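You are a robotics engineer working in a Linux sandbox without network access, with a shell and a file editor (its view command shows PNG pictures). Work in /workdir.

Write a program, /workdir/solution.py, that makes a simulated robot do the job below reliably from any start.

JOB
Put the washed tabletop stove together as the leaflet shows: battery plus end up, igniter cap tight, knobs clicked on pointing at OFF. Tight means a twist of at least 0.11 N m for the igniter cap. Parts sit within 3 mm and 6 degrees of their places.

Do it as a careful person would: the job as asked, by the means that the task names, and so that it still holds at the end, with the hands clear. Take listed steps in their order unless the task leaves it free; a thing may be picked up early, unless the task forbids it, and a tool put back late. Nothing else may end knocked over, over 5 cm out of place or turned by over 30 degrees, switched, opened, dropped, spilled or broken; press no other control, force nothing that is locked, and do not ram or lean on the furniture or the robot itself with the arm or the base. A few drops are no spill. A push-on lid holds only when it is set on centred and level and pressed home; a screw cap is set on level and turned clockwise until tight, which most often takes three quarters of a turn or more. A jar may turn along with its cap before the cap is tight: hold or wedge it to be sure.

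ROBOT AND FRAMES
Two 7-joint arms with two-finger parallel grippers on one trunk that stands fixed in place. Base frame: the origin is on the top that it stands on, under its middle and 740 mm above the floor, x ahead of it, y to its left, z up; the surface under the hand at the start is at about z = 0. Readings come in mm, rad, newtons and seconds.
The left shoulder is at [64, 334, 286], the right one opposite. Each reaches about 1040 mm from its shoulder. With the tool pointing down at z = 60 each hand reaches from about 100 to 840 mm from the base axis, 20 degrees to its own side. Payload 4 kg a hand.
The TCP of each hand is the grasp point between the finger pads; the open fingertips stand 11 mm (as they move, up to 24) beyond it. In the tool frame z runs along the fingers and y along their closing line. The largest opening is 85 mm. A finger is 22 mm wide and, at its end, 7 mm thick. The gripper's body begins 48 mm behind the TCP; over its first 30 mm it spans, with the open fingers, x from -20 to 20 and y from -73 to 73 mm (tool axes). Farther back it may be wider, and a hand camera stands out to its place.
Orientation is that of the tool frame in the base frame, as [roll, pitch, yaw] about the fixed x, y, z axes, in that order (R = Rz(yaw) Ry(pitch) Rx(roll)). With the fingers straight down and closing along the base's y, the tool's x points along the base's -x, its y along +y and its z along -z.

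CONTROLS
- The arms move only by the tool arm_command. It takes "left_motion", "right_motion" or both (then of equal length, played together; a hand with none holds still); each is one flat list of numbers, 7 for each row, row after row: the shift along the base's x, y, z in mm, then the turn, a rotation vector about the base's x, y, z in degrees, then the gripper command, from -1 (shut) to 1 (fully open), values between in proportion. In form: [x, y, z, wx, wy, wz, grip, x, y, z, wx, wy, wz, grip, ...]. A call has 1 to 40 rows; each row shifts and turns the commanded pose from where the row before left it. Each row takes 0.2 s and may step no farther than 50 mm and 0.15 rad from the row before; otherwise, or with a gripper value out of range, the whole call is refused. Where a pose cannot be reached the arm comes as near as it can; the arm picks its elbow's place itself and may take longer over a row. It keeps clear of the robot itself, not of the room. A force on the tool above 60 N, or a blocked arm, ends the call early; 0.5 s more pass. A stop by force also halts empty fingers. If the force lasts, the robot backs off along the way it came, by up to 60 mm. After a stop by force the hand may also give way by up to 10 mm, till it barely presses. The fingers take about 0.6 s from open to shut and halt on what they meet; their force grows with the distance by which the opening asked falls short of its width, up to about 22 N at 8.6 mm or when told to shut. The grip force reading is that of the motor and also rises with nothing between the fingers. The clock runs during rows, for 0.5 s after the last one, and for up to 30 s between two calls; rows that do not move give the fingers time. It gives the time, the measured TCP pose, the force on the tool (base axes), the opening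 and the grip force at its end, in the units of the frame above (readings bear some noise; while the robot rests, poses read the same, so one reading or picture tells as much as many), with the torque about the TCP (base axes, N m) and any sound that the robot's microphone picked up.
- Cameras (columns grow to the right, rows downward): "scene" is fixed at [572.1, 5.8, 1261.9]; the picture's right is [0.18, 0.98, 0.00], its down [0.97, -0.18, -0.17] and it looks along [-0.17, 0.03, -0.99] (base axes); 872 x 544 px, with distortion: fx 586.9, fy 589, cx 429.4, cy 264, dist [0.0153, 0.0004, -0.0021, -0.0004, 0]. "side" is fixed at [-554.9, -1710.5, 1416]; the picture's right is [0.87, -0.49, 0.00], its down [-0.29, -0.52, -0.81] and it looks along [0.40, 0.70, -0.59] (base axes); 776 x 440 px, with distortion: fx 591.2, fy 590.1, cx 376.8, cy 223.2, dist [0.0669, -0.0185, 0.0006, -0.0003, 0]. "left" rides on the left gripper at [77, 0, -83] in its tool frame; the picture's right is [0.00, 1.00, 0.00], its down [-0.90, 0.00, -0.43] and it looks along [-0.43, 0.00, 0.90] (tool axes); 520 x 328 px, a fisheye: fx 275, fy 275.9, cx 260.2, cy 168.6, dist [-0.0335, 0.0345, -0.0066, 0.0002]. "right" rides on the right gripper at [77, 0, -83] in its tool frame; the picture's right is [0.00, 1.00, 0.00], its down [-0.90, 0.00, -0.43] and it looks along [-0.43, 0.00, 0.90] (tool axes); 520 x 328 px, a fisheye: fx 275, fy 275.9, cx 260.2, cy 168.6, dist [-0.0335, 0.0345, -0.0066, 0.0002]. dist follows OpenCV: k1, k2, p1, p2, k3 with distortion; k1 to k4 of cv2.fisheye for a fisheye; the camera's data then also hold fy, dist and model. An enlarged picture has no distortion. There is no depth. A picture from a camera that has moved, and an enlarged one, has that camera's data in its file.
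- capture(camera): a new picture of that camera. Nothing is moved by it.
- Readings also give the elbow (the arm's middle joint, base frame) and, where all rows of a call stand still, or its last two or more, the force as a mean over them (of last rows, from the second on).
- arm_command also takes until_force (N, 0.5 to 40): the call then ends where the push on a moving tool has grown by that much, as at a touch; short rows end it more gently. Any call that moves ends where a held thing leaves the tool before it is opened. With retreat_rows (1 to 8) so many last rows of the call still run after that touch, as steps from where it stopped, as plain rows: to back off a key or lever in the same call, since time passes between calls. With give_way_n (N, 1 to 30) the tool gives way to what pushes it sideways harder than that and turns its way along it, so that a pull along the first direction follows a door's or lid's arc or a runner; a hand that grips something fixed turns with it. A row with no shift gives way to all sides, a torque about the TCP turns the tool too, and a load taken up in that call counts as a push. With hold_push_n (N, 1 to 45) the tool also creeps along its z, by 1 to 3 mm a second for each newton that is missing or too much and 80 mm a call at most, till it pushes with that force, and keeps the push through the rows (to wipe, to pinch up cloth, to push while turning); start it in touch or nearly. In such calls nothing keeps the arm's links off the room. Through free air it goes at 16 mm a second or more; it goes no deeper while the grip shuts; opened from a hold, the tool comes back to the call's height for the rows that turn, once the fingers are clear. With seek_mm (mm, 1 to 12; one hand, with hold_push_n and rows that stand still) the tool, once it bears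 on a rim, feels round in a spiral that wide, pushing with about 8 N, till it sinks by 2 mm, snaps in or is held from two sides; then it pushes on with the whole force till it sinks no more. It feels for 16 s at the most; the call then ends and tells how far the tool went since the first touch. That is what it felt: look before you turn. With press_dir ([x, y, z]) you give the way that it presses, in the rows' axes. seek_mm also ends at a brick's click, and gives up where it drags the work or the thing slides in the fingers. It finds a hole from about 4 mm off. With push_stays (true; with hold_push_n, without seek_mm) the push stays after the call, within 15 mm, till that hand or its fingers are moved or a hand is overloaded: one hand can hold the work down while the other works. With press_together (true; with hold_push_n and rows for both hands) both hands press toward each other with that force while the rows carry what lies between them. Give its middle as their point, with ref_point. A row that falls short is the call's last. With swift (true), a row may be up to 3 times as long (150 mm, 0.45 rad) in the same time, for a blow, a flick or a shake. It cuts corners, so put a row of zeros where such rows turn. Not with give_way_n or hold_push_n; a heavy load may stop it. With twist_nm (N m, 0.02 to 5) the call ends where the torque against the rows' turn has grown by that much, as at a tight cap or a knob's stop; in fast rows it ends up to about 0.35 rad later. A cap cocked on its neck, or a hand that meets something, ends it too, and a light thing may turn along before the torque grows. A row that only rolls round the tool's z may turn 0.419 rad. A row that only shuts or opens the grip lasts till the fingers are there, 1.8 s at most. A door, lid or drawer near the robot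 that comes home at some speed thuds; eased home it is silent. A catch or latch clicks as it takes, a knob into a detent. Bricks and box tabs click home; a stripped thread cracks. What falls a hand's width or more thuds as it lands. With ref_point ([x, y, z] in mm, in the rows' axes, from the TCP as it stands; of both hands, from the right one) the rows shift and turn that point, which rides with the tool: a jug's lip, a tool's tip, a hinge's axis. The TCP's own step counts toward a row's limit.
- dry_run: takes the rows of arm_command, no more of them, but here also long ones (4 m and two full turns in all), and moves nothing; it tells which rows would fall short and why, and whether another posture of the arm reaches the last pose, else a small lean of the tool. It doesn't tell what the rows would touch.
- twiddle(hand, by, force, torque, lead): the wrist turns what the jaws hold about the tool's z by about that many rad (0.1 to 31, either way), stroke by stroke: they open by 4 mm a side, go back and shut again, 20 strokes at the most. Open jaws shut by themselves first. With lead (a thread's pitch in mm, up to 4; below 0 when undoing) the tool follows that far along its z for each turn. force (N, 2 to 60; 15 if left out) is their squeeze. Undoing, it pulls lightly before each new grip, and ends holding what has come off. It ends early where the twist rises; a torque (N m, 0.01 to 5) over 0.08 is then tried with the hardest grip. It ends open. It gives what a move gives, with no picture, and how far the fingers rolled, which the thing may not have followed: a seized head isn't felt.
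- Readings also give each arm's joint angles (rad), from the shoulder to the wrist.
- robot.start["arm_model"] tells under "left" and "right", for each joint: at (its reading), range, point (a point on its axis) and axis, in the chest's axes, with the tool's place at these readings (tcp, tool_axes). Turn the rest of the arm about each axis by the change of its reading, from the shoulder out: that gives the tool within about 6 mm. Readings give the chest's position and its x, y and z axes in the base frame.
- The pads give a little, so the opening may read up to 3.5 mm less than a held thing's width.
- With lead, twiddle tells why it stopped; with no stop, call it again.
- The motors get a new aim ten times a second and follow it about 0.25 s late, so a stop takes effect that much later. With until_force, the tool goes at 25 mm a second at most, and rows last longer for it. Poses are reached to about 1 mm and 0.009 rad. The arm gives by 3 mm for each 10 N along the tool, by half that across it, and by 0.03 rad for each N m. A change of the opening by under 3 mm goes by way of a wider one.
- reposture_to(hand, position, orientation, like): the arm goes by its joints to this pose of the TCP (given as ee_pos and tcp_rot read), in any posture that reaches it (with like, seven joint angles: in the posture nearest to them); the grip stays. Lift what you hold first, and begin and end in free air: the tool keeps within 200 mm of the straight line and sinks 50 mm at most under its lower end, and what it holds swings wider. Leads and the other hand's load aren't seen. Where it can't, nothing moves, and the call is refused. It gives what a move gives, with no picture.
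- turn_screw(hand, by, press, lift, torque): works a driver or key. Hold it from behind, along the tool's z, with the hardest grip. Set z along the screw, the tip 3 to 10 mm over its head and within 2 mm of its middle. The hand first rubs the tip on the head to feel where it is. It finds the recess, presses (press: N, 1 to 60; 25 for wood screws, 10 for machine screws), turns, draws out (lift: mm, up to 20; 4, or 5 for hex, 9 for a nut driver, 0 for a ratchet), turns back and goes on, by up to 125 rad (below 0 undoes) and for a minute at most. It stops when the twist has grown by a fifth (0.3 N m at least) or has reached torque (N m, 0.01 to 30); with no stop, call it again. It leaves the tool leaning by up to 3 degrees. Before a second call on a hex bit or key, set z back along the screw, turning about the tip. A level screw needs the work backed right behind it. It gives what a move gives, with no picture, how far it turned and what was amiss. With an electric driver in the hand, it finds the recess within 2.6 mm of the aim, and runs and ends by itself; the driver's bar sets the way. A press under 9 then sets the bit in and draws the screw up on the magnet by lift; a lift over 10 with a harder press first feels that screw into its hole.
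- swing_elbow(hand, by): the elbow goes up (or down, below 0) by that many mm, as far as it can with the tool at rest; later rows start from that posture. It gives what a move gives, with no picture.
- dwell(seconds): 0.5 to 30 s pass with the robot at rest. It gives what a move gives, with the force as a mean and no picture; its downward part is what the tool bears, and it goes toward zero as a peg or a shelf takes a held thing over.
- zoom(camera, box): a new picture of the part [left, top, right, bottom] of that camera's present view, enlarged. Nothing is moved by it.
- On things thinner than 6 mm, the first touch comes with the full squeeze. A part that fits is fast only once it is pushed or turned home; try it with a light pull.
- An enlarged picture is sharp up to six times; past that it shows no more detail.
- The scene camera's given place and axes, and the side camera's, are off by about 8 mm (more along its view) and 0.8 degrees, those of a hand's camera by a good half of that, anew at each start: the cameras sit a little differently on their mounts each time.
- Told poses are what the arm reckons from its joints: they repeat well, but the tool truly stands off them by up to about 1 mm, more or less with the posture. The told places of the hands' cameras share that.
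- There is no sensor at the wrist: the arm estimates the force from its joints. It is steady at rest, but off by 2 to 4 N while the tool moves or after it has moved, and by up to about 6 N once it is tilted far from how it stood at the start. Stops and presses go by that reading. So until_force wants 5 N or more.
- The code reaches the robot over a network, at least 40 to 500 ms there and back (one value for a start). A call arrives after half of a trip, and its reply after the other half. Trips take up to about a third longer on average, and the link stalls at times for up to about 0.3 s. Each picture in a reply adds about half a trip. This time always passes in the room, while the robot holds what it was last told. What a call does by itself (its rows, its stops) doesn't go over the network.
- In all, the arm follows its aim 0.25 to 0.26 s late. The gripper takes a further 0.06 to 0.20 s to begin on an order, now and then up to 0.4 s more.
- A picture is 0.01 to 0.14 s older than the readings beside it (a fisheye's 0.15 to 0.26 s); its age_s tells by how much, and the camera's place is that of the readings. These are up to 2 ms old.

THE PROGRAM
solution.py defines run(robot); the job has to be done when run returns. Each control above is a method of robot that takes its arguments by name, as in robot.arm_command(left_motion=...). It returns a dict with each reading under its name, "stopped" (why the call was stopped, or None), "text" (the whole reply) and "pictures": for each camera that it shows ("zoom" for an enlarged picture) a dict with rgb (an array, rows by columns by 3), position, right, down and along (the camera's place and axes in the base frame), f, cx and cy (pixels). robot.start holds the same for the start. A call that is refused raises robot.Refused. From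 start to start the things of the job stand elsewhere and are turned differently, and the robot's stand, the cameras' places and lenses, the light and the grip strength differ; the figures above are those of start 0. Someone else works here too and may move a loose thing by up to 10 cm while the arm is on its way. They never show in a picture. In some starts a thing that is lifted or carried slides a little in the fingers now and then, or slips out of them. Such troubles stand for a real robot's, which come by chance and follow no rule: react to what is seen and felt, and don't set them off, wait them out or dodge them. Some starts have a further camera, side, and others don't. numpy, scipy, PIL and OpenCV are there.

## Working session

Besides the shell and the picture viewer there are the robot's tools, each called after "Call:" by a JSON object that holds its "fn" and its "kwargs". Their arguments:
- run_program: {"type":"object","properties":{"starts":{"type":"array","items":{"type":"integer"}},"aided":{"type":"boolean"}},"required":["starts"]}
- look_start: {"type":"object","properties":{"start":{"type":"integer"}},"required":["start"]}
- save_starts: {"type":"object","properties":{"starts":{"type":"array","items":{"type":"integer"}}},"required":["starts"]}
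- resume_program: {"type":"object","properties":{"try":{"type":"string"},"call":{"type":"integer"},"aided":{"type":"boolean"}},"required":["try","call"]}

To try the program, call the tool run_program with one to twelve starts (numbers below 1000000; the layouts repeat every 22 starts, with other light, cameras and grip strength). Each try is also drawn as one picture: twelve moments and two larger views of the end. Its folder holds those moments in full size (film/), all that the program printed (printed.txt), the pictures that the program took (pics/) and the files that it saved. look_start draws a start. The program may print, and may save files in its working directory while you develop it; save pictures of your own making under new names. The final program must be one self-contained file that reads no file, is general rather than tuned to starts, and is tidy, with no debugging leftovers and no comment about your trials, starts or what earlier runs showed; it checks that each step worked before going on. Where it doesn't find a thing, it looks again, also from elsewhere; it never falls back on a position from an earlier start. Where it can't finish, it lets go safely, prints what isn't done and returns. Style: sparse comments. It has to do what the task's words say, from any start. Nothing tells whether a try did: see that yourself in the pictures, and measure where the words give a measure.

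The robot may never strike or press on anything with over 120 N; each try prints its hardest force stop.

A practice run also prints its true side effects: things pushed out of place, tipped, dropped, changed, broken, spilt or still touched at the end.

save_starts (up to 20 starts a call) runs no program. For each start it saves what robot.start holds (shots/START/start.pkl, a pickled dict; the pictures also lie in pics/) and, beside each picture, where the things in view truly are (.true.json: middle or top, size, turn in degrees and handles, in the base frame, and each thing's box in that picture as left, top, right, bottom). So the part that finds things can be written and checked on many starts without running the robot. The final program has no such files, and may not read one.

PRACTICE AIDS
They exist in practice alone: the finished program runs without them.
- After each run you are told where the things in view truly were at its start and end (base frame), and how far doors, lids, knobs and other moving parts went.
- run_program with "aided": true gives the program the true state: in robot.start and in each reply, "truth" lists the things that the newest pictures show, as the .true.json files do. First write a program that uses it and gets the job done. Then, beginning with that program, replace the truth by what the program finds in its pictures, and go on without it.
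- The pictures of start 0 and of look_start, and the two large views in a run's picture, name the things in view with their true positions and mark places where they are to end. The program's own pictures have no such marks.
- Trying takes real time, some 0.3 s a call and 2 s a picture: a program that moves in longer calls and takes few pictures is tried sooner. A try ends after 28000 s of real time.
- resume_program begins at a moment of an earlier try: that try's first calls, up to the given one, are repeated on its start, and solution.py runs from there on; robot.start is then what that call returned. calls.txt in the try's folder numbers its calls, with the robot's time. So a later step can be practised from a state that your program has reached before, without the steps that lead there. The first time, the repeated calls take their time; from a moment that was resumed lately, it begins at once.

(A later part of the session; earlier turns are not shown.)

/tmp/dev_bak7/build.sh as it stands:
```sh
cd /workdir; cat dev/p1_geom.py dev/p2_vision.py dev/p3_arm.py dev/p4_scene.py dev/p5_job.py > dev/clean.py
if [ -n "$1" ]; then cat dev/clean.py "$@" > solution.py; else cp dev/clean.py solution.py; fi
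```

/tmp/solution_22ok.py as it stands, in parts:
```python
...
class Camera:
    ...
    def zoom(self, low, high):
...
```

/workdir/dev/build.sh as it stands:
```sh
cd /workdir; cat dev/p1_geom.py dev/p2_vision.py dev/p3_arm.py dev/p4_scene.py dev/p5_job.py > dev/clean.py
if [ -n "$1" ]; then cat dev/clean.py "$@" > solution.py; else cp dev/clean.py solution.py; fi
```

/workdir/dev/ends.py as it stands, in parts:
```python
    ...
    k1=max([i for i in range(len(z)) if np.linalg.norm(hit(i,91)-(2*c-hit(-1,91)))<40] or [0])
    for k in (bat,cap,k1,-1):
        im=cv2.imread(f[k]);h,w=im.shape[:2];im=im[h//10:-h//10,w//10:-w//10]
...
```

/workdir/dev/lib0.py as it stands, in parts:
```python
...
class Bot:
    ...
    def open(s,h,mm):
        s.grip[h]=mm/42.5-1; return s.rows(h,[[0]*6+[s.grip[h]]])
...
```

View /workdir/pics/ends.png

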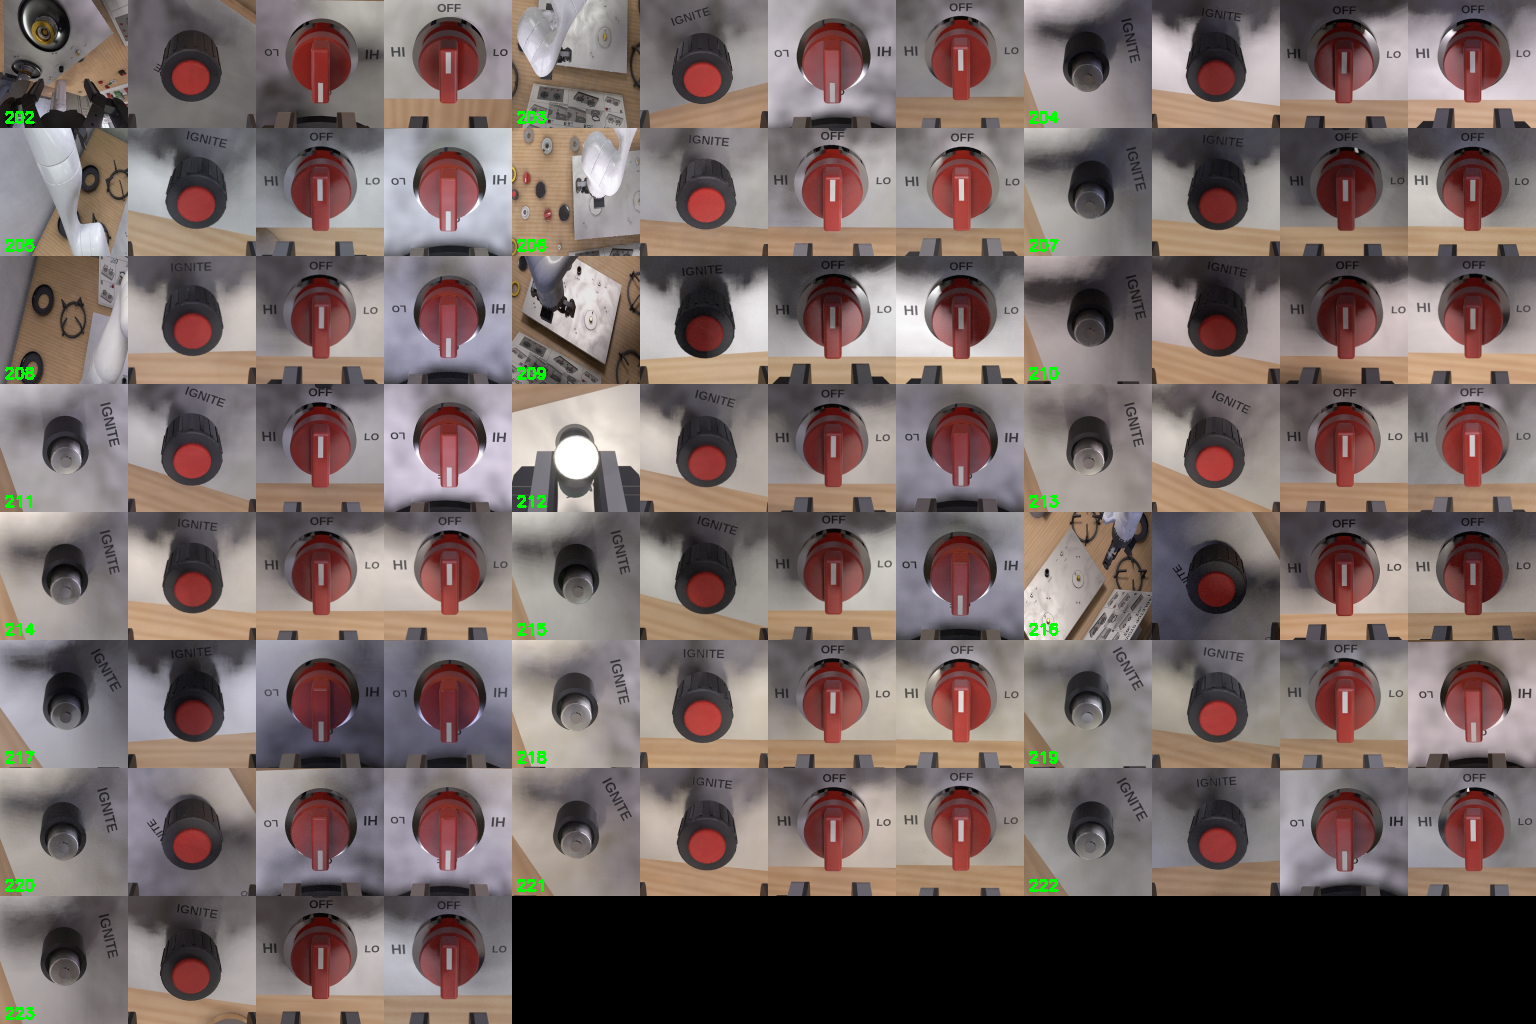

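```bash
cd /workdir; python3 - <<'E'
s=open('dev/ends.py').read()
import re
s=re.sub(r'bat=max.*','bat=pre-2',s)
open('dev/ends.py','w').write(s)
s=s.replace('(bat,cap,k1,-1)','(bat,)').replace("    calls=","    if d[-3:] not in '202 203 205 206 208 209 212 216': continue\n    calls=").replace('%12','%8').replace('+12','+8').replace(',12)',',8)').replace('128,128','160,160')
open('/tmp/e2.py','w').write(s)
E
python3 /tmp/e2.py 037 038
```

```text
(no output)
```

View /workdir/pics/ends.png

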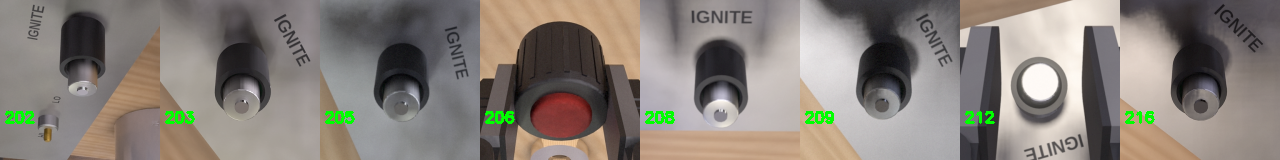

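```bash
cd /workdir; sed -i "s/not in '202[^']*'/not in '206'/; s/(bat,)/(bat-3,bat-2,bat-1)/" /tmp/e2.py; python3 /tmp/e2.py 037
```

```text
(no output)
```

View /workdir/pics/ends.png

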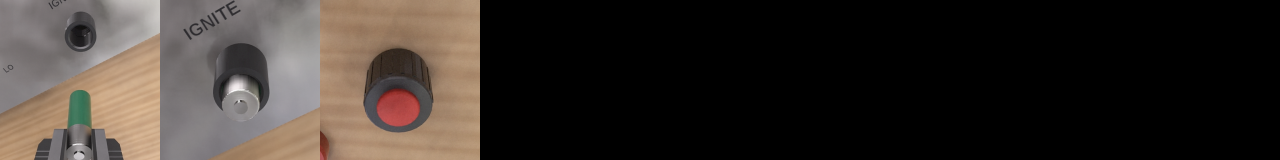

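Call:
{"fn": "run_program", "kwargs": {"starts": [44000,44002,44004,44006,44008,44010,44012,44014,44016,44018,44020]}}

```text
start 44000: the program ran to its end; ended at 721 s after 343 calls; force stops 0; side effects: none; picture: runs/039_start44000/film.png
truly, at the start (base frame, mm): tabletop stove middle [329.0, 124.0, 46.0], turned -89.0 degrees; drip pan middle [242.0, 618.0, 8.0], turned 3.0 degrees; burner head middle [122.0, -79.0, 13.0], turned -179.0 degrees; flame ring middle [454.0, -165.0, 7.0], turned 64.0 degrees; burner cap middle [330.0, -150.0, 6.0], turned -83.0 degrees; pan support middle [194.0, 444.0, 30.0], turned -81.0 degrees; knob bezel middle [117.0, -451.0, 5.0], turned -170.0 degrees; drip pan middle [443.0, 646.0, 8.0], turned -113.0 degrees; burner head middle [192.0, -236.0, 13.0], turned 89.0 degrees; flame ring middle [367.0, -248.0, 7.0], turned -84.0 degrees; burner cap middle [470.0, -256.0, 6.0], turned -82.0 degrees; pan support middle [429.0, 459.0, 30.0], turned 84.0 degrees; knob bezel middle [441.0, -443.0, 5.0], turned -64.0 degrees; wok ring middle [621.0, -205.0, 20.0], turned 10.0 degrees; battery middle [438.0, -340.0, 25.0], turned -166.0 degrees; stove knob middle [256.0, -351.0, 14.0], turned 25.0 degrees
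truly, at the end (base frame, mm): tabletop stove middle [329.0, 124.0, 46.0], turned -89.0 degrees; drip pan middle [357.0, 229.0, 76.0], turned 65.0 degrees; burner head middle [357.0, 229.0, 86.0], turned -89.0 degrees; flame ring middle [357.0, 229.0, 100.0], turned 94.0 degrees; burner cap middle [357.0, 229.0, 106.0], turned -38.0 degrees; pan support middle [356.0, 230.0, 98.0], turned -179.0 degrees; knob bezel middle [241.0, 18.0, 73.0], turned -50.0 degrees; drip pan middle [360.0, 20.0, 76.0], turned 158.0 degrees; burner head middle [361.0, 20.0, 86.0], turned -89.0 degrees; flame ring middle [361.0, 19.0, 100.0], turned -54.0 degrees; burner cap middle [361.0, 19.0, 106.0], turned -9.0 degrees; pan support middle [361.0, 20.0, 98.0], turned 1.0 degrees; knob bezel middle [236.0, 228.0, 73.0], turned -4.0 degrees; wok ring middle [358.0, 229.0, 140.0], turned 91.0 degrees; battery middle [239.0, 123.0, 77.0], turned -108.0 degrees; stove knob middle [241.0, 18.0, 91.0], turned -91.0 degrees
Trying again: the fingers missed the burner cap.

start 44002: the program ran to its end; ended at 824 s after 339 calls; force stops 0; side effects: none; picture: runs/039_start44002/film.png
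truly, at the start (base frame, mm): tabletop stove middle [281.0, 23.0, 46.0], turned -85.0 degrees; drip pan middle [161.0, 509.0, 8.0], turned 90.0 degrees; burner head middle [303.0, -373.0, 13.0], turned 112.0 degrees; flame ring middle [555.0, -316.0, 7.0], turned 130.0 degrees; burner cap middle [267.0, -263.0, 6.0], turned -89.0 degrees; pan support middle [218.0, 337.0, 30.0], turned -84.0 degrees; knob bezel middle [101.0, -457.0, 5.0], turned 111.0 degrees; drip pan middle [355.0, 525.0, 8.0], turned -4.0 degrees; burner head middle [501.0, -229.0, 13.0], turned -85.0 degrees; flame ring middle [175.0, -246.0, 7.0], turned -58.0 degrees; burner cap middle [406.0, -275.0, 6.0], turned -109.0 degrees; pan support middle [438.0, 347.0, 30.0], turned -102.0 degrees; knob bezel middle [202.0, -519.0, 5.0], turned 21.0 degrees; wok ring middle [583.0, -462.0, 20.0], turned 147.0 degrees; battery middle [403.0, -474.0, 29.0], turned -97.0 degrees; stove knob middle [387.0, -364.0, 14.0], turned 73.0 degrees
truly, at the end (base frame, mm): tabletop stove middle [281.0, 23.0, 46.0], turned -85.0 degrees; drip pan middle [301.0, 131.0, 76.0], turned 7.0 degrees; burner head middle [320.0, -79.0, 86.0], turned -85.0 degrees; flame ring middle [302.0, 131.0, 100.0], turned -166.0 degrees; burner cap middle [319.0, -79.0, 106.0], turned -55.0 degrees; pan support middle [302.0, 131.0, 98.0], turned -85.0 degrees; knob bezel middle [200.0, -89.0, 73.0], turned -110.0 degrees; drip pan middle [320.0, -79.0, 76.0], turned -167.0 degrees; burner head middle [302.0, 131.0, 86.0], turned -86.0 degrees; flame ring middle [320.0, -79.0, 100.0], turned -158.0 degrees; burner cap middle [302.0, 131.0, 106.0], turned -61.0 degrees; pan support middle [320.0, -79.0, 98.0], turned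 -175.0 degrees; knob bezel middle [182.0, 121.0, 73.0], turned -171.0 degrees; wok ring middle [303.0, 131.0, 140.0], turned -175.0 degrees; battery middle [191.0, 16.0, 77.0], turned -2.0 degrees; stove knob middle [182.0, 120.0, 91.0], turned -85.0 degrees

start 44004: the program ran to its end; ended at 873 s after 403 calls; force stops 0; side effects: none; picture: runs/039_start44004/film.png
truly, at the start (base frame, mm): tabletop stove middle [280.0, -87.0, 46.0], turned 1.0 degrees; drip pan middle [289.0, 333.0, 8.0], turned 165.0 degrees; burner head middle [169.0, -585.0, 13.0], turned -44.0 degrees; flame ring middle [277.0, -481.0, 7.0], turned 25.0 degrees; burner cap middle [265.0, -325.0, 6.0], turned -89.0 degrees; pan support middle [269.0, 169.0, 30.0], turned 91.0 degrees; knob bezel middle [200.0, -489.0, 5.0], turned -94.0 degrees; drip pan middle [474.0, 356.0, 8.0], turned 4.0 degrees; burner head middle [455.0, -342.0, 13.0], turned 29.0 degrees; flame ring middle [183.0, -391.0, 7.0], turned -121.0 degrees; burner cap middle [369.0, -463.0, 6.0], turned 60.0 degrees; pan support middle [587.0, 170.0, 30.0], turned -85.0 degrees; knob bezel middle [10.0, -641.0, 5.0], turned -73.0 degrees; wok ring middle [575.0, -530.0, 20.0], turned 173.0 degrees; battery middle [313.0, -687.0, 7.0], turned -53.0 degrees; stove knob middle [279.0, -591.0, 14.0], turned -25.0 degrees
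truly, at the end (base frame, mm): tabletop stove middle [280.0, -87.0, 46.0], turned 1.0 degrees; drip pan middle [175.0, -61.0, 76.0], turned 50.0 degrees; burner head middle [385.0, -55.0, 86.0], turned 1.0 degrees; flame ring middle [175.0, -60.0, 100.0], turned 113.0 degrees; burner cap middle [385.0, -54.0, 106.0], turned -43.0 degrees; pan support middle [175.0, -60.0, 98.0], turned -179.0 degrees; knob bezel middle [387.0, -175.0, 73.0], turned -18.0 degrees; drip pan middle [385.0, -56.0, 76.0], turned -73.0 degrees; burner head middle [175.0, -60.0, 86.0], turned 1.0 degrees; flame ring middle [385.0, -54.0, 100.0], turned -44.0 degrees; burner cap middle [174.0, -60.0, 106.0], turned 125.0 degrees; pan support middle [385.0, -55.0, 98.0], turned -179.0 degrees; knob bezel middle [178.0, -179.0, 73.0], turned 84.0 degrees; wok ring middle [175.0, -60.0, 140.0], turned 1.0 degrees; battery middle [283.0, -177.0, 77.0], turned -82.0 degrees; stove knob middle [177.0, -180.0, 91.0], turned 1.0 degrees
Trying again: stopped in row 8 (right hand): the held thing left the tool; the commanded pose is now the measured one.
Trying again: the fingers missed the burner cap.
Trying again: the battery does not go down onto its seat.

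start 44006: the program ran to its end; ended at 763 s after 382 calls; force stops 0; side effects: none; picture: runs/039_start44006/film.png
truly, at the start (base frame, mm): tabletop stove middle [364.0, 230.0, 46.0], turned -89.0 degrees; drip pan middle [226.0, 721.0, 8.0], turned -140.0 degrees; burner head middle [158.0, 50.0, 13.0], turned -74.0 degrees; flame ring middle [470.0, -118.0, 7.0], turned 107.0 degrees; burner cap middle [404.0, -32.0, 6.0], turned -65.0 degrees; pan support middle [162.0, 542.0, 30.0], turned -89.0 degrees; knob bezel middle [124.0, -236.0, 5.0], turned -11.0 degrees; drip pan middle [457.0, 717.0, 8.0], turned 150.0 degrees; burner head middle [91.0, -64.0, 13.0], turned 67.0 degrees; flame ring middle [493.0, -320.0, 7.0], turned -101.0 degrees; burner cap middle [255.0, -40.0, 6.0], turned 149.0 degrees; pan support middle [432.0, 535.0, 30.0], turned -87.0 degrees; knob bezel middle [229.0, -202.0, 5.0], turned -16.0 degrees; wok ring middle [600.0, -148.0, 20.0], turned 177.0 degrees; battery middle [549.0, -254.0, 25.0], turned 120.0 degrees; stove knob middle [286.0, -273.0, 14.0], turned -57.0 degrees
truly, at the end (base frame, mm): tabletop stove middle [364.0, 230.0, 46.0], turned -89.0 degrees; drip pan middle [395.0, 127.0, 76.0], turned 130.0 degrees; burner head middle [392.0, 336.0, 86.0], turned -89.0 degrees; flame ring middle [392.0, 337.0, 100.0], turned 152.0 degrees; burner cap middle [395.0, 127.0, 106.0], turned 6.0 degrees; pan support middle [393.0, 336.0, 98.0], turned -179.0 degrees; knob bezel middle [275.0, 124.0, 73.0], turned -85.0 degrees; drip pan middle [393.0, 335.0, 76.0], turned 92.0 degrees; burner head middle [396.0, 127.0, 86.0], turned -89.0 degrees; flame ring middle [395.0, 127.0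, 100.0], turned -40.0 degrees; burner cap middle [392.0, 337.0, 106.0], turned -150.0 degrees; pan support middle [396.0, 126.0, 98.0], turned -179.0 degrees; knob bezel middle [272.0, 334.0, 73.0], turned 99.0 degrees; wok ring middle [393.0, 335.0, 140.0], turned 1.0 degrees; battery middle [274.0, 229.0, 77.0], turned 178.0 degrees; stove knob middle [275.0, 124.0, 91.0], turned -89.0 degrees
Trying again: stopped in row 8 (left hand): the held thing left the tool; the commanded pose is now the measured one.
Trying again: stopped in row 7 (left hand): the held thing left the tool; the commanded pose is now the measured one.
Trying again: stopped in row 9 (left hand): the held thing left the tool; the commanded pose is now the measured one.

start 44008: the program ran to its end; ended at 780 s after 340 calls; force stops 0; side effects: none; picture: runs/039_start44008/film.png
truly, at the start (base frame, mm): tabletop stove middle [349.0, 220.0, 46.0], turned -90.0 degrees; drip pan middle [145.0, 725.0, 8.0], turned -125.0 degrees; burner head middle [30.0, -99.0, 13.0], turned 107.0 degrees; flame ring middle [254.0, -303.0, 7.0], turned 87.0 degrees; burner cap middle [390.0, -40.0, 6.0], turned -175.0 degrees; pan support middle [129.0, 486.0, 30.0], turned -176.0 degrees; knob bezel middle [173.0, 23.0, 5.0], turned 27.0 degrees; drip pan middle [443.0, 723.0, 8.0], turned -57.0 degrees; burner head middle [173.0, -117.0, 13.0], turned 40.0 degrees; flame ring middle [479.0, -298.0, 7.0], turned 15.0 degrees; burner cap middle [312.0, -155.0, 6.0], turned -71.0 degrees; pan support middle [369.0, 529.0, 30.0], turned -101.0 degrees; knob bezel middle [132.0, -212.0, 5.0], turned 82.0 degrees; wok ring middle [620.0, -132.0, 20.0], turned 7.0 degrees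; battery middle [491.0, -64.0, 25.0], turned -128.0 degrees; stove knob middle [390.0, -121.0, 14.0], turned 14.0 degrees
truly, at the end (base frame, mm): tabletop stove middle [349.0, 220.0, 46.0], turned -90.0 degrees; drip pan middle [379.0, 324.0, 76.0], turned 177.0 degrees; burner head middle [379.0, 115.0, 86.0], turned -90.0 degrees; flame ring middle [379.0, 324.0, 100.0], turned 162.0 degrees; burner cap middle [378.0, 324.0, 106.0], turned -115.0 degrees; pan support middle [378.0, 325.0, 98.0], turned 180.0 degrees; knob bezel middle [259.0, 325.0, 73.0], turned 12.0 degrees; drip pan middle [380.0, 115.0, 76.0], turned -132.0 degrees; burner head middle [378.0, 325.0, 86.0], turned -90.0 degrees; flame ring middle [379.0, 115.0, 100.0], turned 75.0 degrees; burner cap middle [379.0, 115.0, 106.0], turned -41.0 degrees; pan support middle [379.0, 115.0, 98.0], turned -180.0 degrees; knob bezel middle [259.0, 115.0, 73.0], turned 7.0 degrees; wok ring middle [379.0, 324.0, 140.0], turned -180.0 degrees; battery middle [260.0, 220.0, 77.0], turned -82.0 degrees; stove knob middle [259.0, 325.0, 91.0], turned -90.0 degrees

start 44010: the program ran to its end; ended at 726 s after 350 calls; force stops 0; side effects: none; picture: runs/039_start44010/film.png
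truly, at the start (base frame, mm): tabletop stove middle [327.0, 215.0, 46.0], turned -90.0 degrees; drip pan middle [215.0, 710.0, 8.0], turned 124.0 degrees; burner head middle [154.0, 256.0, 13.0], turned 5.0 degrees; flame ring middle [217.0, -58.0, 7.0], turned -99.0 degrees; burner cap middle [315.0, -60.0, 6.0], turned 8.0 degrees; pan support middle [112.0, 501.0, 30.0], turned 90.0 degrees; knob bezel middle [179.0, -305.0, 5.0], turned -100.0 degrees; drip pan middle [479.0, 732.0, 8.0], turned -172.0 degrees; burner head middle [149.0, 156.0, 13.0], turned -100.0 degrees; flame ring middle [290.0, -140.0, 7.0], turned -69.0 degrees; burner cap middle [380.0, -155.0, 6.0], turned 95.0 degrees; pan support middle [437.0, 546.0, 30.0], turned 105.0 degrees; knob bezel middle [504.0, -282.0, 5.0], turned 15.0 degrees; wok ring middle [565.0, -111.0, 20.0], turned 174.0 degrees; battery middle [261.0, -308.0, 25.0], turned 97.0 degrees; stove knob middle [235.0, -230.0, 14.0], turned -5.0 degrees
truly, at the end (base frame, mm): tabletop stove middle [327.0, 215.0, 46.0], turned -90.0 degrees; drip pan middle [357.0, 320.0, 76.0], turned 81.0 degrees; burner head middle [358.0, 110.0, 86.0], turned -90.0 degrees; flame ring middle [357.0, 321.0, 100.0], turned -38.0 degrees; burner cap middle [357.0, 321.0, 106.0], turned 69.0 degrees; pan support middle [357.0, 320.0, 98.0], turned 90.0 degrees; knob bezel middle [237.0, 110.0, 73.0], turned -69.0 degrees; drip pan middle [358.0, 110.0, 76.0], turned 113.0 degrees; burner head middle [357.0, 321.0, 86.0], turned -90.0 degrees; flame ring middle [358.0, 110.0, 100.0], turned -39.0 degrees; burner cap middle [357.0, 110.0, 106.0], turned 126.0 degrees; pan support middle [357.0, 110.0, 98.0], turned 0.0 degrees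; knob bezel middle [237.0, 320.0, 73.0], turned 61.0 degrees; wok ring middle [357.0, 319.0, 140.0], turned 0.0 degrees; battery middle [237.0, 215.0, 77.0], turned 97.0 degrees; stove knob middle [237.0, 110.0, 91.0], turned -90.0 degrees
Trying again: the pan support is no longer where it was.

start 44012: the program ran to its end; ended at 748 s after 370 calls; force stops 0; side effects: none; picture: runs/039_start44012/film.png
truly, at the start (base frame, mm): tabletop stove middle [310.0, 224.0, 46.0], turned -86.0 degrees; drip pan middle [239.0, 750.0, 8.0], turned -55.0 degrees; burner head middle [222.0, -190.0, 13.0], turned -17.0 degrees; flame ring middle [118.0, -101.0, 7.0], turned -63.0 degrees; burner cap middle [345.0, -49.0, 6.0], turned -104.0 degrees; pan support middle [224.0, 564.0, 30.0], turned -95.0 degrees; knob bezel middle [243.0, -115.0, 5.0], turned -84.0 degrees; drip pan middle [513.0, 709.0, 8.0], turned -94.0 degrees; burner head middle [150.0, -297.0, 13.0], turned -77.0 degrees; flame ring middle [40.0, -231.0, 7.0], turned 78.0 degrees; burner cap middle [422.0, -149.0, 6.0], turned -116.0 degrees; pan support middle [423.0, 547.0, 30.0], turned -94.0 degrees; knob bezel middle [541.0, -286.0, 5.0], turned 139.0 degrees; wok ring middle [579.0, -116.0, 20.0], turned 3.0 degrees; battery middle [423.0, -245.0, 25.0], turned -133.0 degrees; stove knob middle [322.0, -187.0, 14.0], turned -91.0 degrees
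truly, at the end (base frame, mm): tabletop stove middle [310.0, 224.0, 46.0], turned -86.0 degrees; drip pan middle [333.0, 331.0, 76.0], turned -79.0 degrees; burner head middle [333.0, 331.0, 86.0], turned -85.0 degrees; flame ring middle [334.0, 330.0, 100.0], turned -7.0 degrees; burner cap middle [334.0, 330.0, 106.0], turned -40.0 degrees; pan support middle [333.0, 331.0, 98.0], turned -176.0 degrees; knob bezel middle [229.0, 112.0, 73.0], turned -66.0 degrees; drip pan middle [349.0, 121.0, 76.0], turned -164.0 degrees; burner head middle [348.0, 122.0, 86.0], turned -86.0 degrees; flame ring middle [349.0, 122.0, 100.0], turned 7.0 degrees; burner cap middle [349.0, 122.0, 106.0], turned -82.0 degrees; pan support middle [349.0, 121.0, 98.0], turned -175.0 degrees; knob bezel middle [213.0, 323.0, 73.0], turned -169.0 degrees; wok ring middle [332.0, 331.0, 140.0], turned -176.0 degrees; battery middle [221.0, 218.0, 77.0], turned -73.0 degrees; stove knob middle [213.0, 322.0, 91.0], turned -85.0 degrees
Trying again: stopped in row 2 (right hand): the held thing left the tool; the commanded pose is now the measured one.
Trying again: stopped in row 11 (right hand): the held thing left the tool; the commanded pose is now the measured one.

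start 44014: the program ran to its end; ended at 894 s after 359 calls; force stops 0; side effects: none; picture: runs/039_start44014/film.png
truly, at the start (base frame, mm): tabletop stove middle [328.0, 195.0, 46.0], turned -89.0 degrees; drip pan middle [119.0, 694.0, 8.0], turned 47.0 degrees; burner head middle [122.0, 176.0, 13.0], turned -164.0 degrees; flame ring middle [286.0, -289.0, 7.0], turned -104.0 degrees; burner cap middle [401.0, -60.0, 6.0], turned -91.0 degrees; pan support middle [197.0, 507.0, 30.0], turned -179.0 degrees; knob bezel middle [489.0, -264.0, 5.0], turned -178.0 degrees; drip pan middle [450.0, 716.0, 8.0], turned 177.0 degrees; burner head middle [113.0, 84.0, 13.0], turned 60.0 degrees; flame ring middle [271.0, -104.0, 7.0], turned -110.0 degrees; burner cap middle [383.0, -147.0, 6.0], turned -119.0 degrees; pan support middle [412.0, 535.0, 30.0], turned -80.0 degrees; knob bezel middle [36.0, -111.0, 5.0], turned -89.0 degrees; wok ring middle [572.0, -119.0, 20.0], turned 144.0 degrees; battery middle [387.0, -273.0, 7.0], turned 27.0 degrees; stove knob middle [145.0, -216.0, 14.0], turned 174.0 degrees
truly, at the end (base frame, mm): tabletop stove middle [328.0, 195.0, 46.0], turned -89.0 degrees; drip pan middle [357.0, 300.0, 76.0], turned -28.0 degrees; burner head middle [357.0, 300.0, 86.0], turned -89.0 degrees; flame ring middle [360.0, 91.0, 100.0], turned -59.0 degrees; burner cap middle [356.0, 300.0, 106.0], turned -29.0 degrees; pan support middle [358.0, 300.0, 98.0], turned 91.0 degrees; knob bezel middle [237.0, 299.0, 73.0], turned -148.0 degrees; drip pan middle [361.0, 91.0, 76.0], turned 102.0 degrees; burner head middle [360.0, 91.0, 86.0], turned -89.0 degrees; flame ring middle [357.0, 300.0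, 100.0], turned -49.0 degrees; burner cap middle [360.0, 91.0, 106.0], turned -88.0 degrees; pan support middle [362.0, 90.0, 98.0], turned -179.0 degrees; knob bezel middle [241.0, 88.0, 73.0], turned -36.0 degrees; wok ring middle [358.0, 301.0, 140.0], turned 1.0 degrees; battery middle [239.0, 193.0, 77.0], turned -77.0 degrees; stove knob middle [240.0, 89.0, 91.0], turned -90.0 degrees

start 44016: the program ran to its end; ended at 757 s after 358 calls; force stops 0; side effects: none; picture: runs/039_start44016/film.png
truly, at the start (base frame, mm): tabletop stove middle [343.0, 207.0, 46.0], turned -88.0 degrees; drip pan middle [270.0, 722.0, 8.0], turned 6.0 degrees; burner head middle [81.0, 133.0, 13.0], turned 104.0 degrees; flame ring middle [125.0, -76.0, 7.0], turned -86.0 degrees; burner cap middle [295.0, -89.0, 6.0], turned -66.0 degrees; pan support middle [230.0, 533.0, 30.0], turned -173.0 degrees; knob bezel middle [525.0, -244.0, 5.0], turned -171.0 degrees; drip pan middle [477.0, 735.0, 8.0], turned 97.0 degrees; burner head middle [203.0, -174.0, 13.0], turned -107.0 degrees; flame ring middle [184.0, -372.0, 7.0], turned -139.0 degrees; burner cap middle [381.0, -149.0, 6.0], turned -117.0 degrees; pan support middle [507.0, 542.0, 30.0], turned -71.0 degrees; knob bezel middle [97.0, -157.0, 5.0], turned -35.0 degrees; wok ring middle [563.0, -112.0, 20.0], turned -63.0 degrees; battery middle [447.0, -287.0, 25.0], turned 130.0 degrees; stove knob middle [296.0, -254.0, 14.0], turned 17.0 degrees
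truly, at the end (base frame, mm): tabletop stove middle [343.0, 207.0, 46.0], turned -88.0 degrees; drip pan middle [368.0, 313.0, 76.0], turned -49.0 degrees; burner head middle [378.0, 104.0, 86.0], turned -87.0 degrees; flame ring middle [368.0, 313.0, 100.0], turned -9.0 degrees; burner cap middle [368.0, 313.0, 106.0], turned -4.0 degrees; pan support middle [369.0, 314.0, 98.0], turned -178.0 degrees; knob bezel middle [249.0, 309.0, 73.0], turned -139.0 degrees; drip pan middle [378.0, 104.0, 76.0], turned 23.0 degrees; burner head middle [369.0, 313.0, 86.0], turned -88.0 degrees; flame ring middle [378.0, 104.0, 100.0], turned -137.0 degrees; burner cap middle [377.0, 104.0, 106.0], turned -100.0 degrees; pan support middle [378.0, 103.0, 98.0], turned -177.0 degrees; knob bezel middle [257.0, 98.0, 73.0], turned -58.0 degrees; wok ring middle [369.0, 314.0, 140.0], turned 92.0 degrees; battery middle [253.0, 203.0, 77.0], turned -149.0 degrees; stove knob middle [257.0, 99.0, 91.0], turned -87.0 degrees
Trying again: the fingers met something at the burner head.

start 44018: the program ran to its end; ended at 806 s after 353 calls; force stops 0; side effects: none; picture: runs/039_start44018/film.png
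truly, at the start (base frame, mm): tabletop stove middle [316.0, -186.0, 46.0], turned -94.0 degrees; drip pan middle [247.0, 320.0, 8.0], turned -38.0 degrees; burner head middle [136.0, -457.0, 13.0], turned -139.0 degrees; flame ring middle [100.0, -548.0, 7.0], turned 143.0 degrees; burner cap middle [385.0, -471.0, 6.0], turned -87.0 degrees; pan support middle [239.0, 126.0, 30.0], turned -92.0 degrees; knob bezel middle [513.0, -708.0, 5.0], turned 87.0 degrees; drip pan middle [452.0, 311.0, 8.0], turned 151.0 degrees; burner head middle [255.0, -576.0, 13.0], turned -134.0 degrees; flame ring middle [302.0, -491.0, 7.0], turned 22.0 degrees; burner cap middle [393.0, -540.0, 6.0], turned -89.0 degrees; pan support middle [538.0, 137.0, 30.0], turned -92.0 degrees; knob bezel middle [125.0, -667.0, 5.0], turned 72.0 degrees; wok ring middle [565.0, -527.0, 20.0], turned -89.0 degrees; battery middle [449.0, -561.0, 25.0], turned -37.0 degrees; stove knob middle [364.0, -696.0, 14.0], turned -17.0 degrees
truly, at the end (base frame, mm): tabletop stove middle [316.0, -186.0, 46.0], turned -94.0 degrees; drip pan middle [338.0, -293.0, 76.0], turned -27.0 degrees; burner head middle [338.0, -293.0, 86.0], turned -94.0 degrees; flame ring middle [338.0, -293.0, 100.0], turned -131.0 degrees; burner cap middle [338.0, -293.0, 106.0], turned -46.0 degrees; pan support middle [339.0, -293.0, 98.0], turned 86.0 degrees; knob bezel middle [234.0, -74.0, 73.0], turned 173.0 degrees; drip pan middle [354.0, -84.0, 76.0], turned 27.0 degrees; burner head middle [354.0, -83.0, 86.0], turned -94.0 degrees; flame ring middle [354.0, -84.0, 100.0], turned 93.0 degrees; burner cap middle [354.0, -84.0, 106.0], turned -18.0 degrees; pan support middle [355.0, -84.0, 98.0],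 turned 176.0 degrees; knob bezel middle [218.0, -283.0, 73.0], turned -176.0 degrees; wok ring middle [354.0, -84.0, 140.0], turned -5.0 degrees; battery middle [226.0, -178.0, 77.0], turned 32.0 degrees; stove knob middle [218.0, -284.0, 91.0], turned -94.0 degrees

start 44020: the program ran to its end; ended at 740 s after 365 calls; force stops 0; side effects: none; picture: runs/039_start44020/film.png
truly, at the start (base frame, mm): tabletop stove middle [345.0, 224.0, 46.0], turned -92.0 degrees; drip pan middle [265.0, 738.0, 8.0], turned -89.0 degrees; burner head middle [5.0, 123.0, 13.0], turned -152.0 degrees; flame ring middle [10.0, -129.0, 7.0], turned -101.0 degrees; burner cap middle [454.0, -62.0, 6.0], turned 151.0 degrees; pan support middle [189.0, 552.0, 30.0], turned -72.0 degrees; knob bezel middle [205.0, -191.0, 5.0], turned -132.0 degrees; drip pan middle [458.0, 744.0, 8.0], turned 113.0 degrees; burner head middle [176.0, -79.0, 13.0], turned -94.0 degrees; flame ring middle [320.0, -85.0, 7.0], turned 154.0 degrees; burner cap middle [428.0, -159.0, 6.0], turned -114.0 degrees; pan support middle [515.0, 550.0, 30.0], turned -66.0 degrees; knob bezel middle [46.0, -240.0, 5.0], turned -175.0 degrees; wok ring middle [586.0, -193.0, 20.0], turned 82.0 degrees; battery middle [364.0, -314.0, 25.0], turned 27.0 degrees; stove knob middle [338.0, -163.0, 14.0], turned -123.0 degrees
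truly, at the end (base frame, mm): tabletop stove middle [345.0, 224.0, 46.0], turned -92.0 degrees; drip pan middle [372.0, 118.0, 76.0], turned 180.0 degrees; burner head middle [372.0, 118.0, 86.0], turned -92.0 degrees; flame ring middle [372.0, 118.0, 100.0], turned -16.0 degrees; burner cap middle [379.0, 328.0, 106.0], turned -171.0 degrees; pan support middle [379.0, 327.0, 98.0], turned -93.0 degrees; knob bezel middle [259.0, 332.0, 73.0], turned -39.0 degrees; drip pan middle [379.0, 327.0, 76.0], turned 50.0 degrees; burner head middle [379.0, 328.0, 86.0], turned -92.0 degrees; flame ring middle [379.0, 328.0, 100.0], turned -147.0 degrees; burner cap middle [372.0, 118.0, 106.0], turned -63.0 degrees; pan support middle [372.0, 118.0, 98.0], turned -92.0 degrees; knob bezel middle [252.0, 122.0, 73.0], turned -58.0 degrees; wok ring middle [379.0, 327.0, 140.0], turned -94.0 degrees; battery middle [256.0, 227.0, 77.0], turned 101.0 degrees; stove knob middle [259.0, 332.0, 91.0], turned -92.0 degrees
Trying again: stopped in row 1 (left hand): the held thing left the tool; the commanded pose is now the measured one.
Trying again: stopped in row 2 (right hand): the held thing left the tool; the commanded pose is now the measured one.
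Trying again: stopped in row 11 (right hand): the held thing left the tool; the commanded pose is now the measured one.
```

```bash
cd /workdir; python3 dev/ends.py 039; python3 - <<'E'
import cv2,glob,numpy as np
d='/workdir/runs/039_start44004'
calls=[l.split()[-1] for l in open(d+'/calls.txt')];z=[i for i,c in enumerate(calls) if c=='zoom']
f=sorted(glob.glob(d+'/pics/*zoom.png'),key=lambda f:int(f.split('/')[-1].split('_')[0]))[-len(z):]
tw=calls.index('twiddle');pre=sum(i<tw for i in z)
ims=[]
for k in range(pre-16,pre-2):
    im=cv2.resize(cv2.imread(f[k]),(200,200),interpolation=cv2.INTER_AREA);cv2.putText(im,'%d c%d'%(k,z[k]+1),(4,194),0,.5,(0,255,0),2);ims.append(im)
cv2.imwrite('/workdir/pics/m.png',np.vstack([np.hstack(ims[i:i+7]) for i in (0,7)]))
E
```

```text
(no output)
```

View /workdir/pics/ends.png

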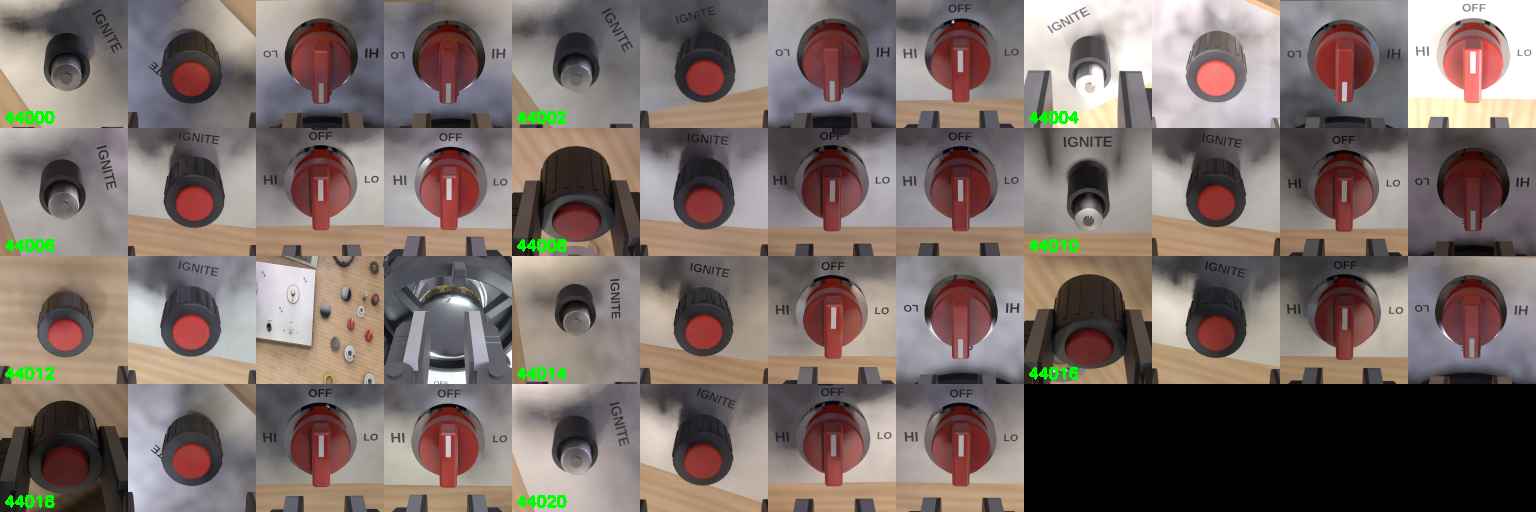

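View /workdir/pics/m.png

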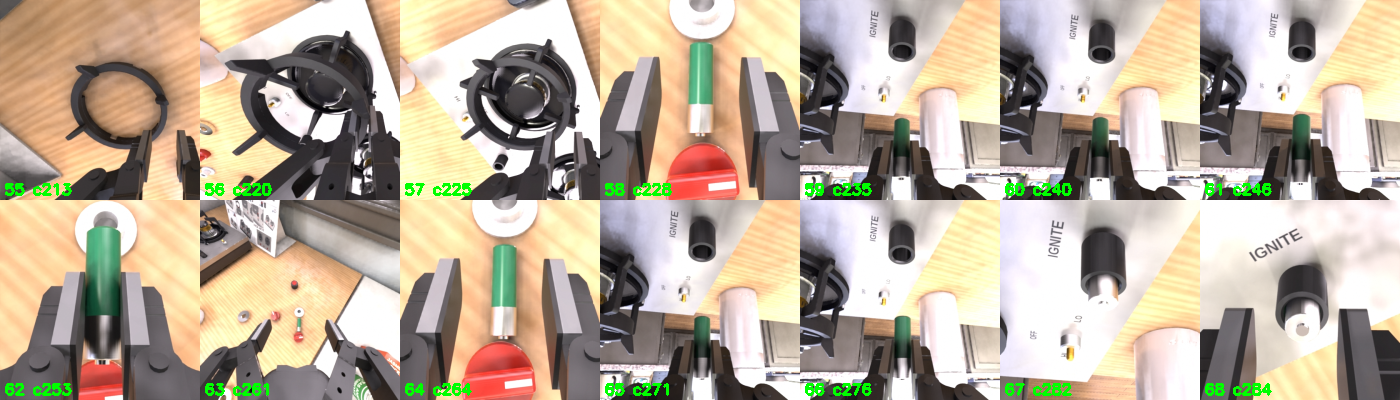

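```bash
cd /workdir; bash dev/build.sh dev/harness.py; cmp dev/clean.py /tmp/solution_22ok.py && echo same
```

```text
same
```

Call:
{"fn": "run_program", "kwargs": {"starts": [44004,208], "aided": true}}

```text
start 44004: the program ran to its end; ended at 742 s after 349 calls; force stops 0; side effects: none; picture: runs/040_start44004/film.png
truly, at the start (base frame, mm): tabletop stove middle [280.0, -87.0, 46.0], turned 1.0 degrees; drip pan middle [289.0, 333.0, 8.0], turned 165.0 degrees; burner head middle [169.0, -585.0, 13.0], turned -44.0 degrees; flame ring middle [277.0, -481.0, 7.0], turned 25.0 degrees; burner cap middle [265.0, -325.0, 6.0], turned -89.0 degrees; pan support middle [269.0, 169.0, 30.0], turned 91.0 degrees; knob bezel middle [200.0, -489.0, 5.0], turned -94.0 degrees; drip pan middle [474.0, 356.0, 8.0], turned 4.0 degrees; burner head middle [455.0, -342.0, 13.0], turned 29.0 degrees; flame ring middle [183.0, -391.0, 7.0], turned -121.0 degrees; burner cap middle [369.0, -463.0, 6.0], turned 60.0 degrees; pan support middle [587.0, 170.0, 30.0], turned -85.0 degrees; knob bezel middle [10.0, -641.0, 5.0], turned -73.0 degrees; wok ring middle [575.0, -530.0, 20.0], turned 173.0 degrees; battery middle [313.0, -687.0, 7.0], turned -53.0 degrees; stove knob middle [279.0, -591.0, 14.0], turned -25.0 degrees
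truly, at the end (base frame, mm): tabletop stove middle [280.0, -87.0, 46.0], turned 1.0 degrees; drip pan middle [175.0, -60.0, 76.0], turned 50.0 degrees; burner head middle [385.0, -55.0, 86.0], turned 2.0 degrees; flame ring middle [175.0, -60.0, 100.0], turned 117.0 degrees; burner cap middle [384.0, -55.0, 106.0], turned -42.0 degrees; pan support middle [175.0, -60.0, 98.0], turned -179.0 degrees; knob bezel middle [387.0, -175.0, 73.0], turned -17.0 degrees; drip pan middle [385.0, -56.0, 76.0], turned -103.0 degrees; burner head middle [175.0, -60.0, 86.0], turned 1.0 degrees; flame ring middle [385.0, -55.0, 100.0], turned -44.0 degrees; burner cap middle [174.0, -60.0, 106.0], turned 152.0 degrees; pan support middle [385.0, -56.0, 98.0], turned -179.0 degrees; knob bezel middle [178.0, -179.0, 73.0], turned 82.0 degrees; wok ring middle [175.0, -60.0, 140.0], turned 1.0 degrees; battery middle [282.0, -177.0, 77.0], turned -83.0 degrees; stove knob middle [387.0, -175.0, 91.0], turned 1.0 degrees
Trying again: the drip pan slipped out of the fingers.
349   742 END cpu 83 pics 77 MB 279

start 208: the program ran to its end; ended at 960 s after 449 calls; force stops 0; side effects: none; picture: runs/040_start208/film.png
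truly, at the start (base frame, mm): tabletop stove middle [327.0, 215.0, 46.0], turned -90.0 degrees; drip pan middle [214.0, 710.0, 8.0], turned 124.0 degrees; burner head middle [154.0, 256.0, 13.0], turned 5.0 degrees; flame ring middle [217.0, -58.0, 7.0], turned -99.0 degrees; burner cap middle [315.0, -60.0, 6.0], turned 8.0 degrees; pan support middle [111.0, 501.0, 30.0], turned 90.0 degrees; knob bezel middle [179.0, -305.0, 5.0], turned -100.0 degrees; drip pan middle [479.0, 732.0, 8.0], turned -172.0 degrees; burner head middle [149.0, 156.0, 13.0], turned -100.0 degrees; flame ring middle [290.0, -140.0, 7.0], turned -69.0 degrees; burner cap middle [380.0, -155.0, 6.0], turned 95.0 degrees; pan support middle [437.0, 546.0, 30.0], turned 105.0 degrees; knob bezel middle [504.0, -282.0, 5.0], turned 15.0 degrees; wok ring middle [565.0, -111.0, 20.0], turned 174.0 degrees; battery middle [261.0, -308.0, 25.0], turned 97.0 degrees; stove knob middle [235.0, -230.0, 14.0], turned -5.0 degrees
truly, at the end (base frame, mm): tabletop stove middle [327.0, 215.0, 46.0], turned -90.0 degrees; drip pan middle [357.0, 320.0, 76.0], turned 80.0 degrees; burner head middle [358.0, 110.0, 86.0], turned -90.0 degrees; flame ring middle [357.0, 320.0, 100.0], turned -51.0 degrees; burner cap middle [357.0, 320.0, 106.0], turned 69.0 degrees; pan support middle [356.0, 320.0, 98.0], turned 90.0 degrees; knob bezel middle [237.0, 110.0, 73.0], turned -69.0 degrees; drip pan middle [358.0, 110.0, 76.0], turned 118.0 degrees; burner head middle [357.0, 320.0, 86.0], turned -90.0 degrees; flame ring middle [358.0, 110.0, 100.0], turned -44.0 degrees; burner cap middle [358.0, 111.0, 106.0], turned 126.0 degrees; pan support middle [358.0, 110.0, 98.0], turned 90.0 degrees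; knob bezel middle [237.0, 320.0, 73.0], turned 38.0 degrees; wok ring middle [357.0, 319.0, 140.0], turned 0.0 degrees; battery middle [237.0, 215.0, 77.0], turned 98.0 degrees; stove knob middle [237.0, 110.0, 91.0], turned -90.0 degrees
Trying again: stopped in row 7 (left hand): the held thing left the tool; the commanded pose is now the measured one.
Trying again: the pan support is no longer where it was.
Trying again: stopped in row 8 (left hand): the held thing left the tool; the commanded pose is now the measured one.
Trying again: stopped in row 7 (right hand): the held thing left the tool; the commanded pose is now the measured one.
449   960 END cpu 104 pics 107 MB 301
```

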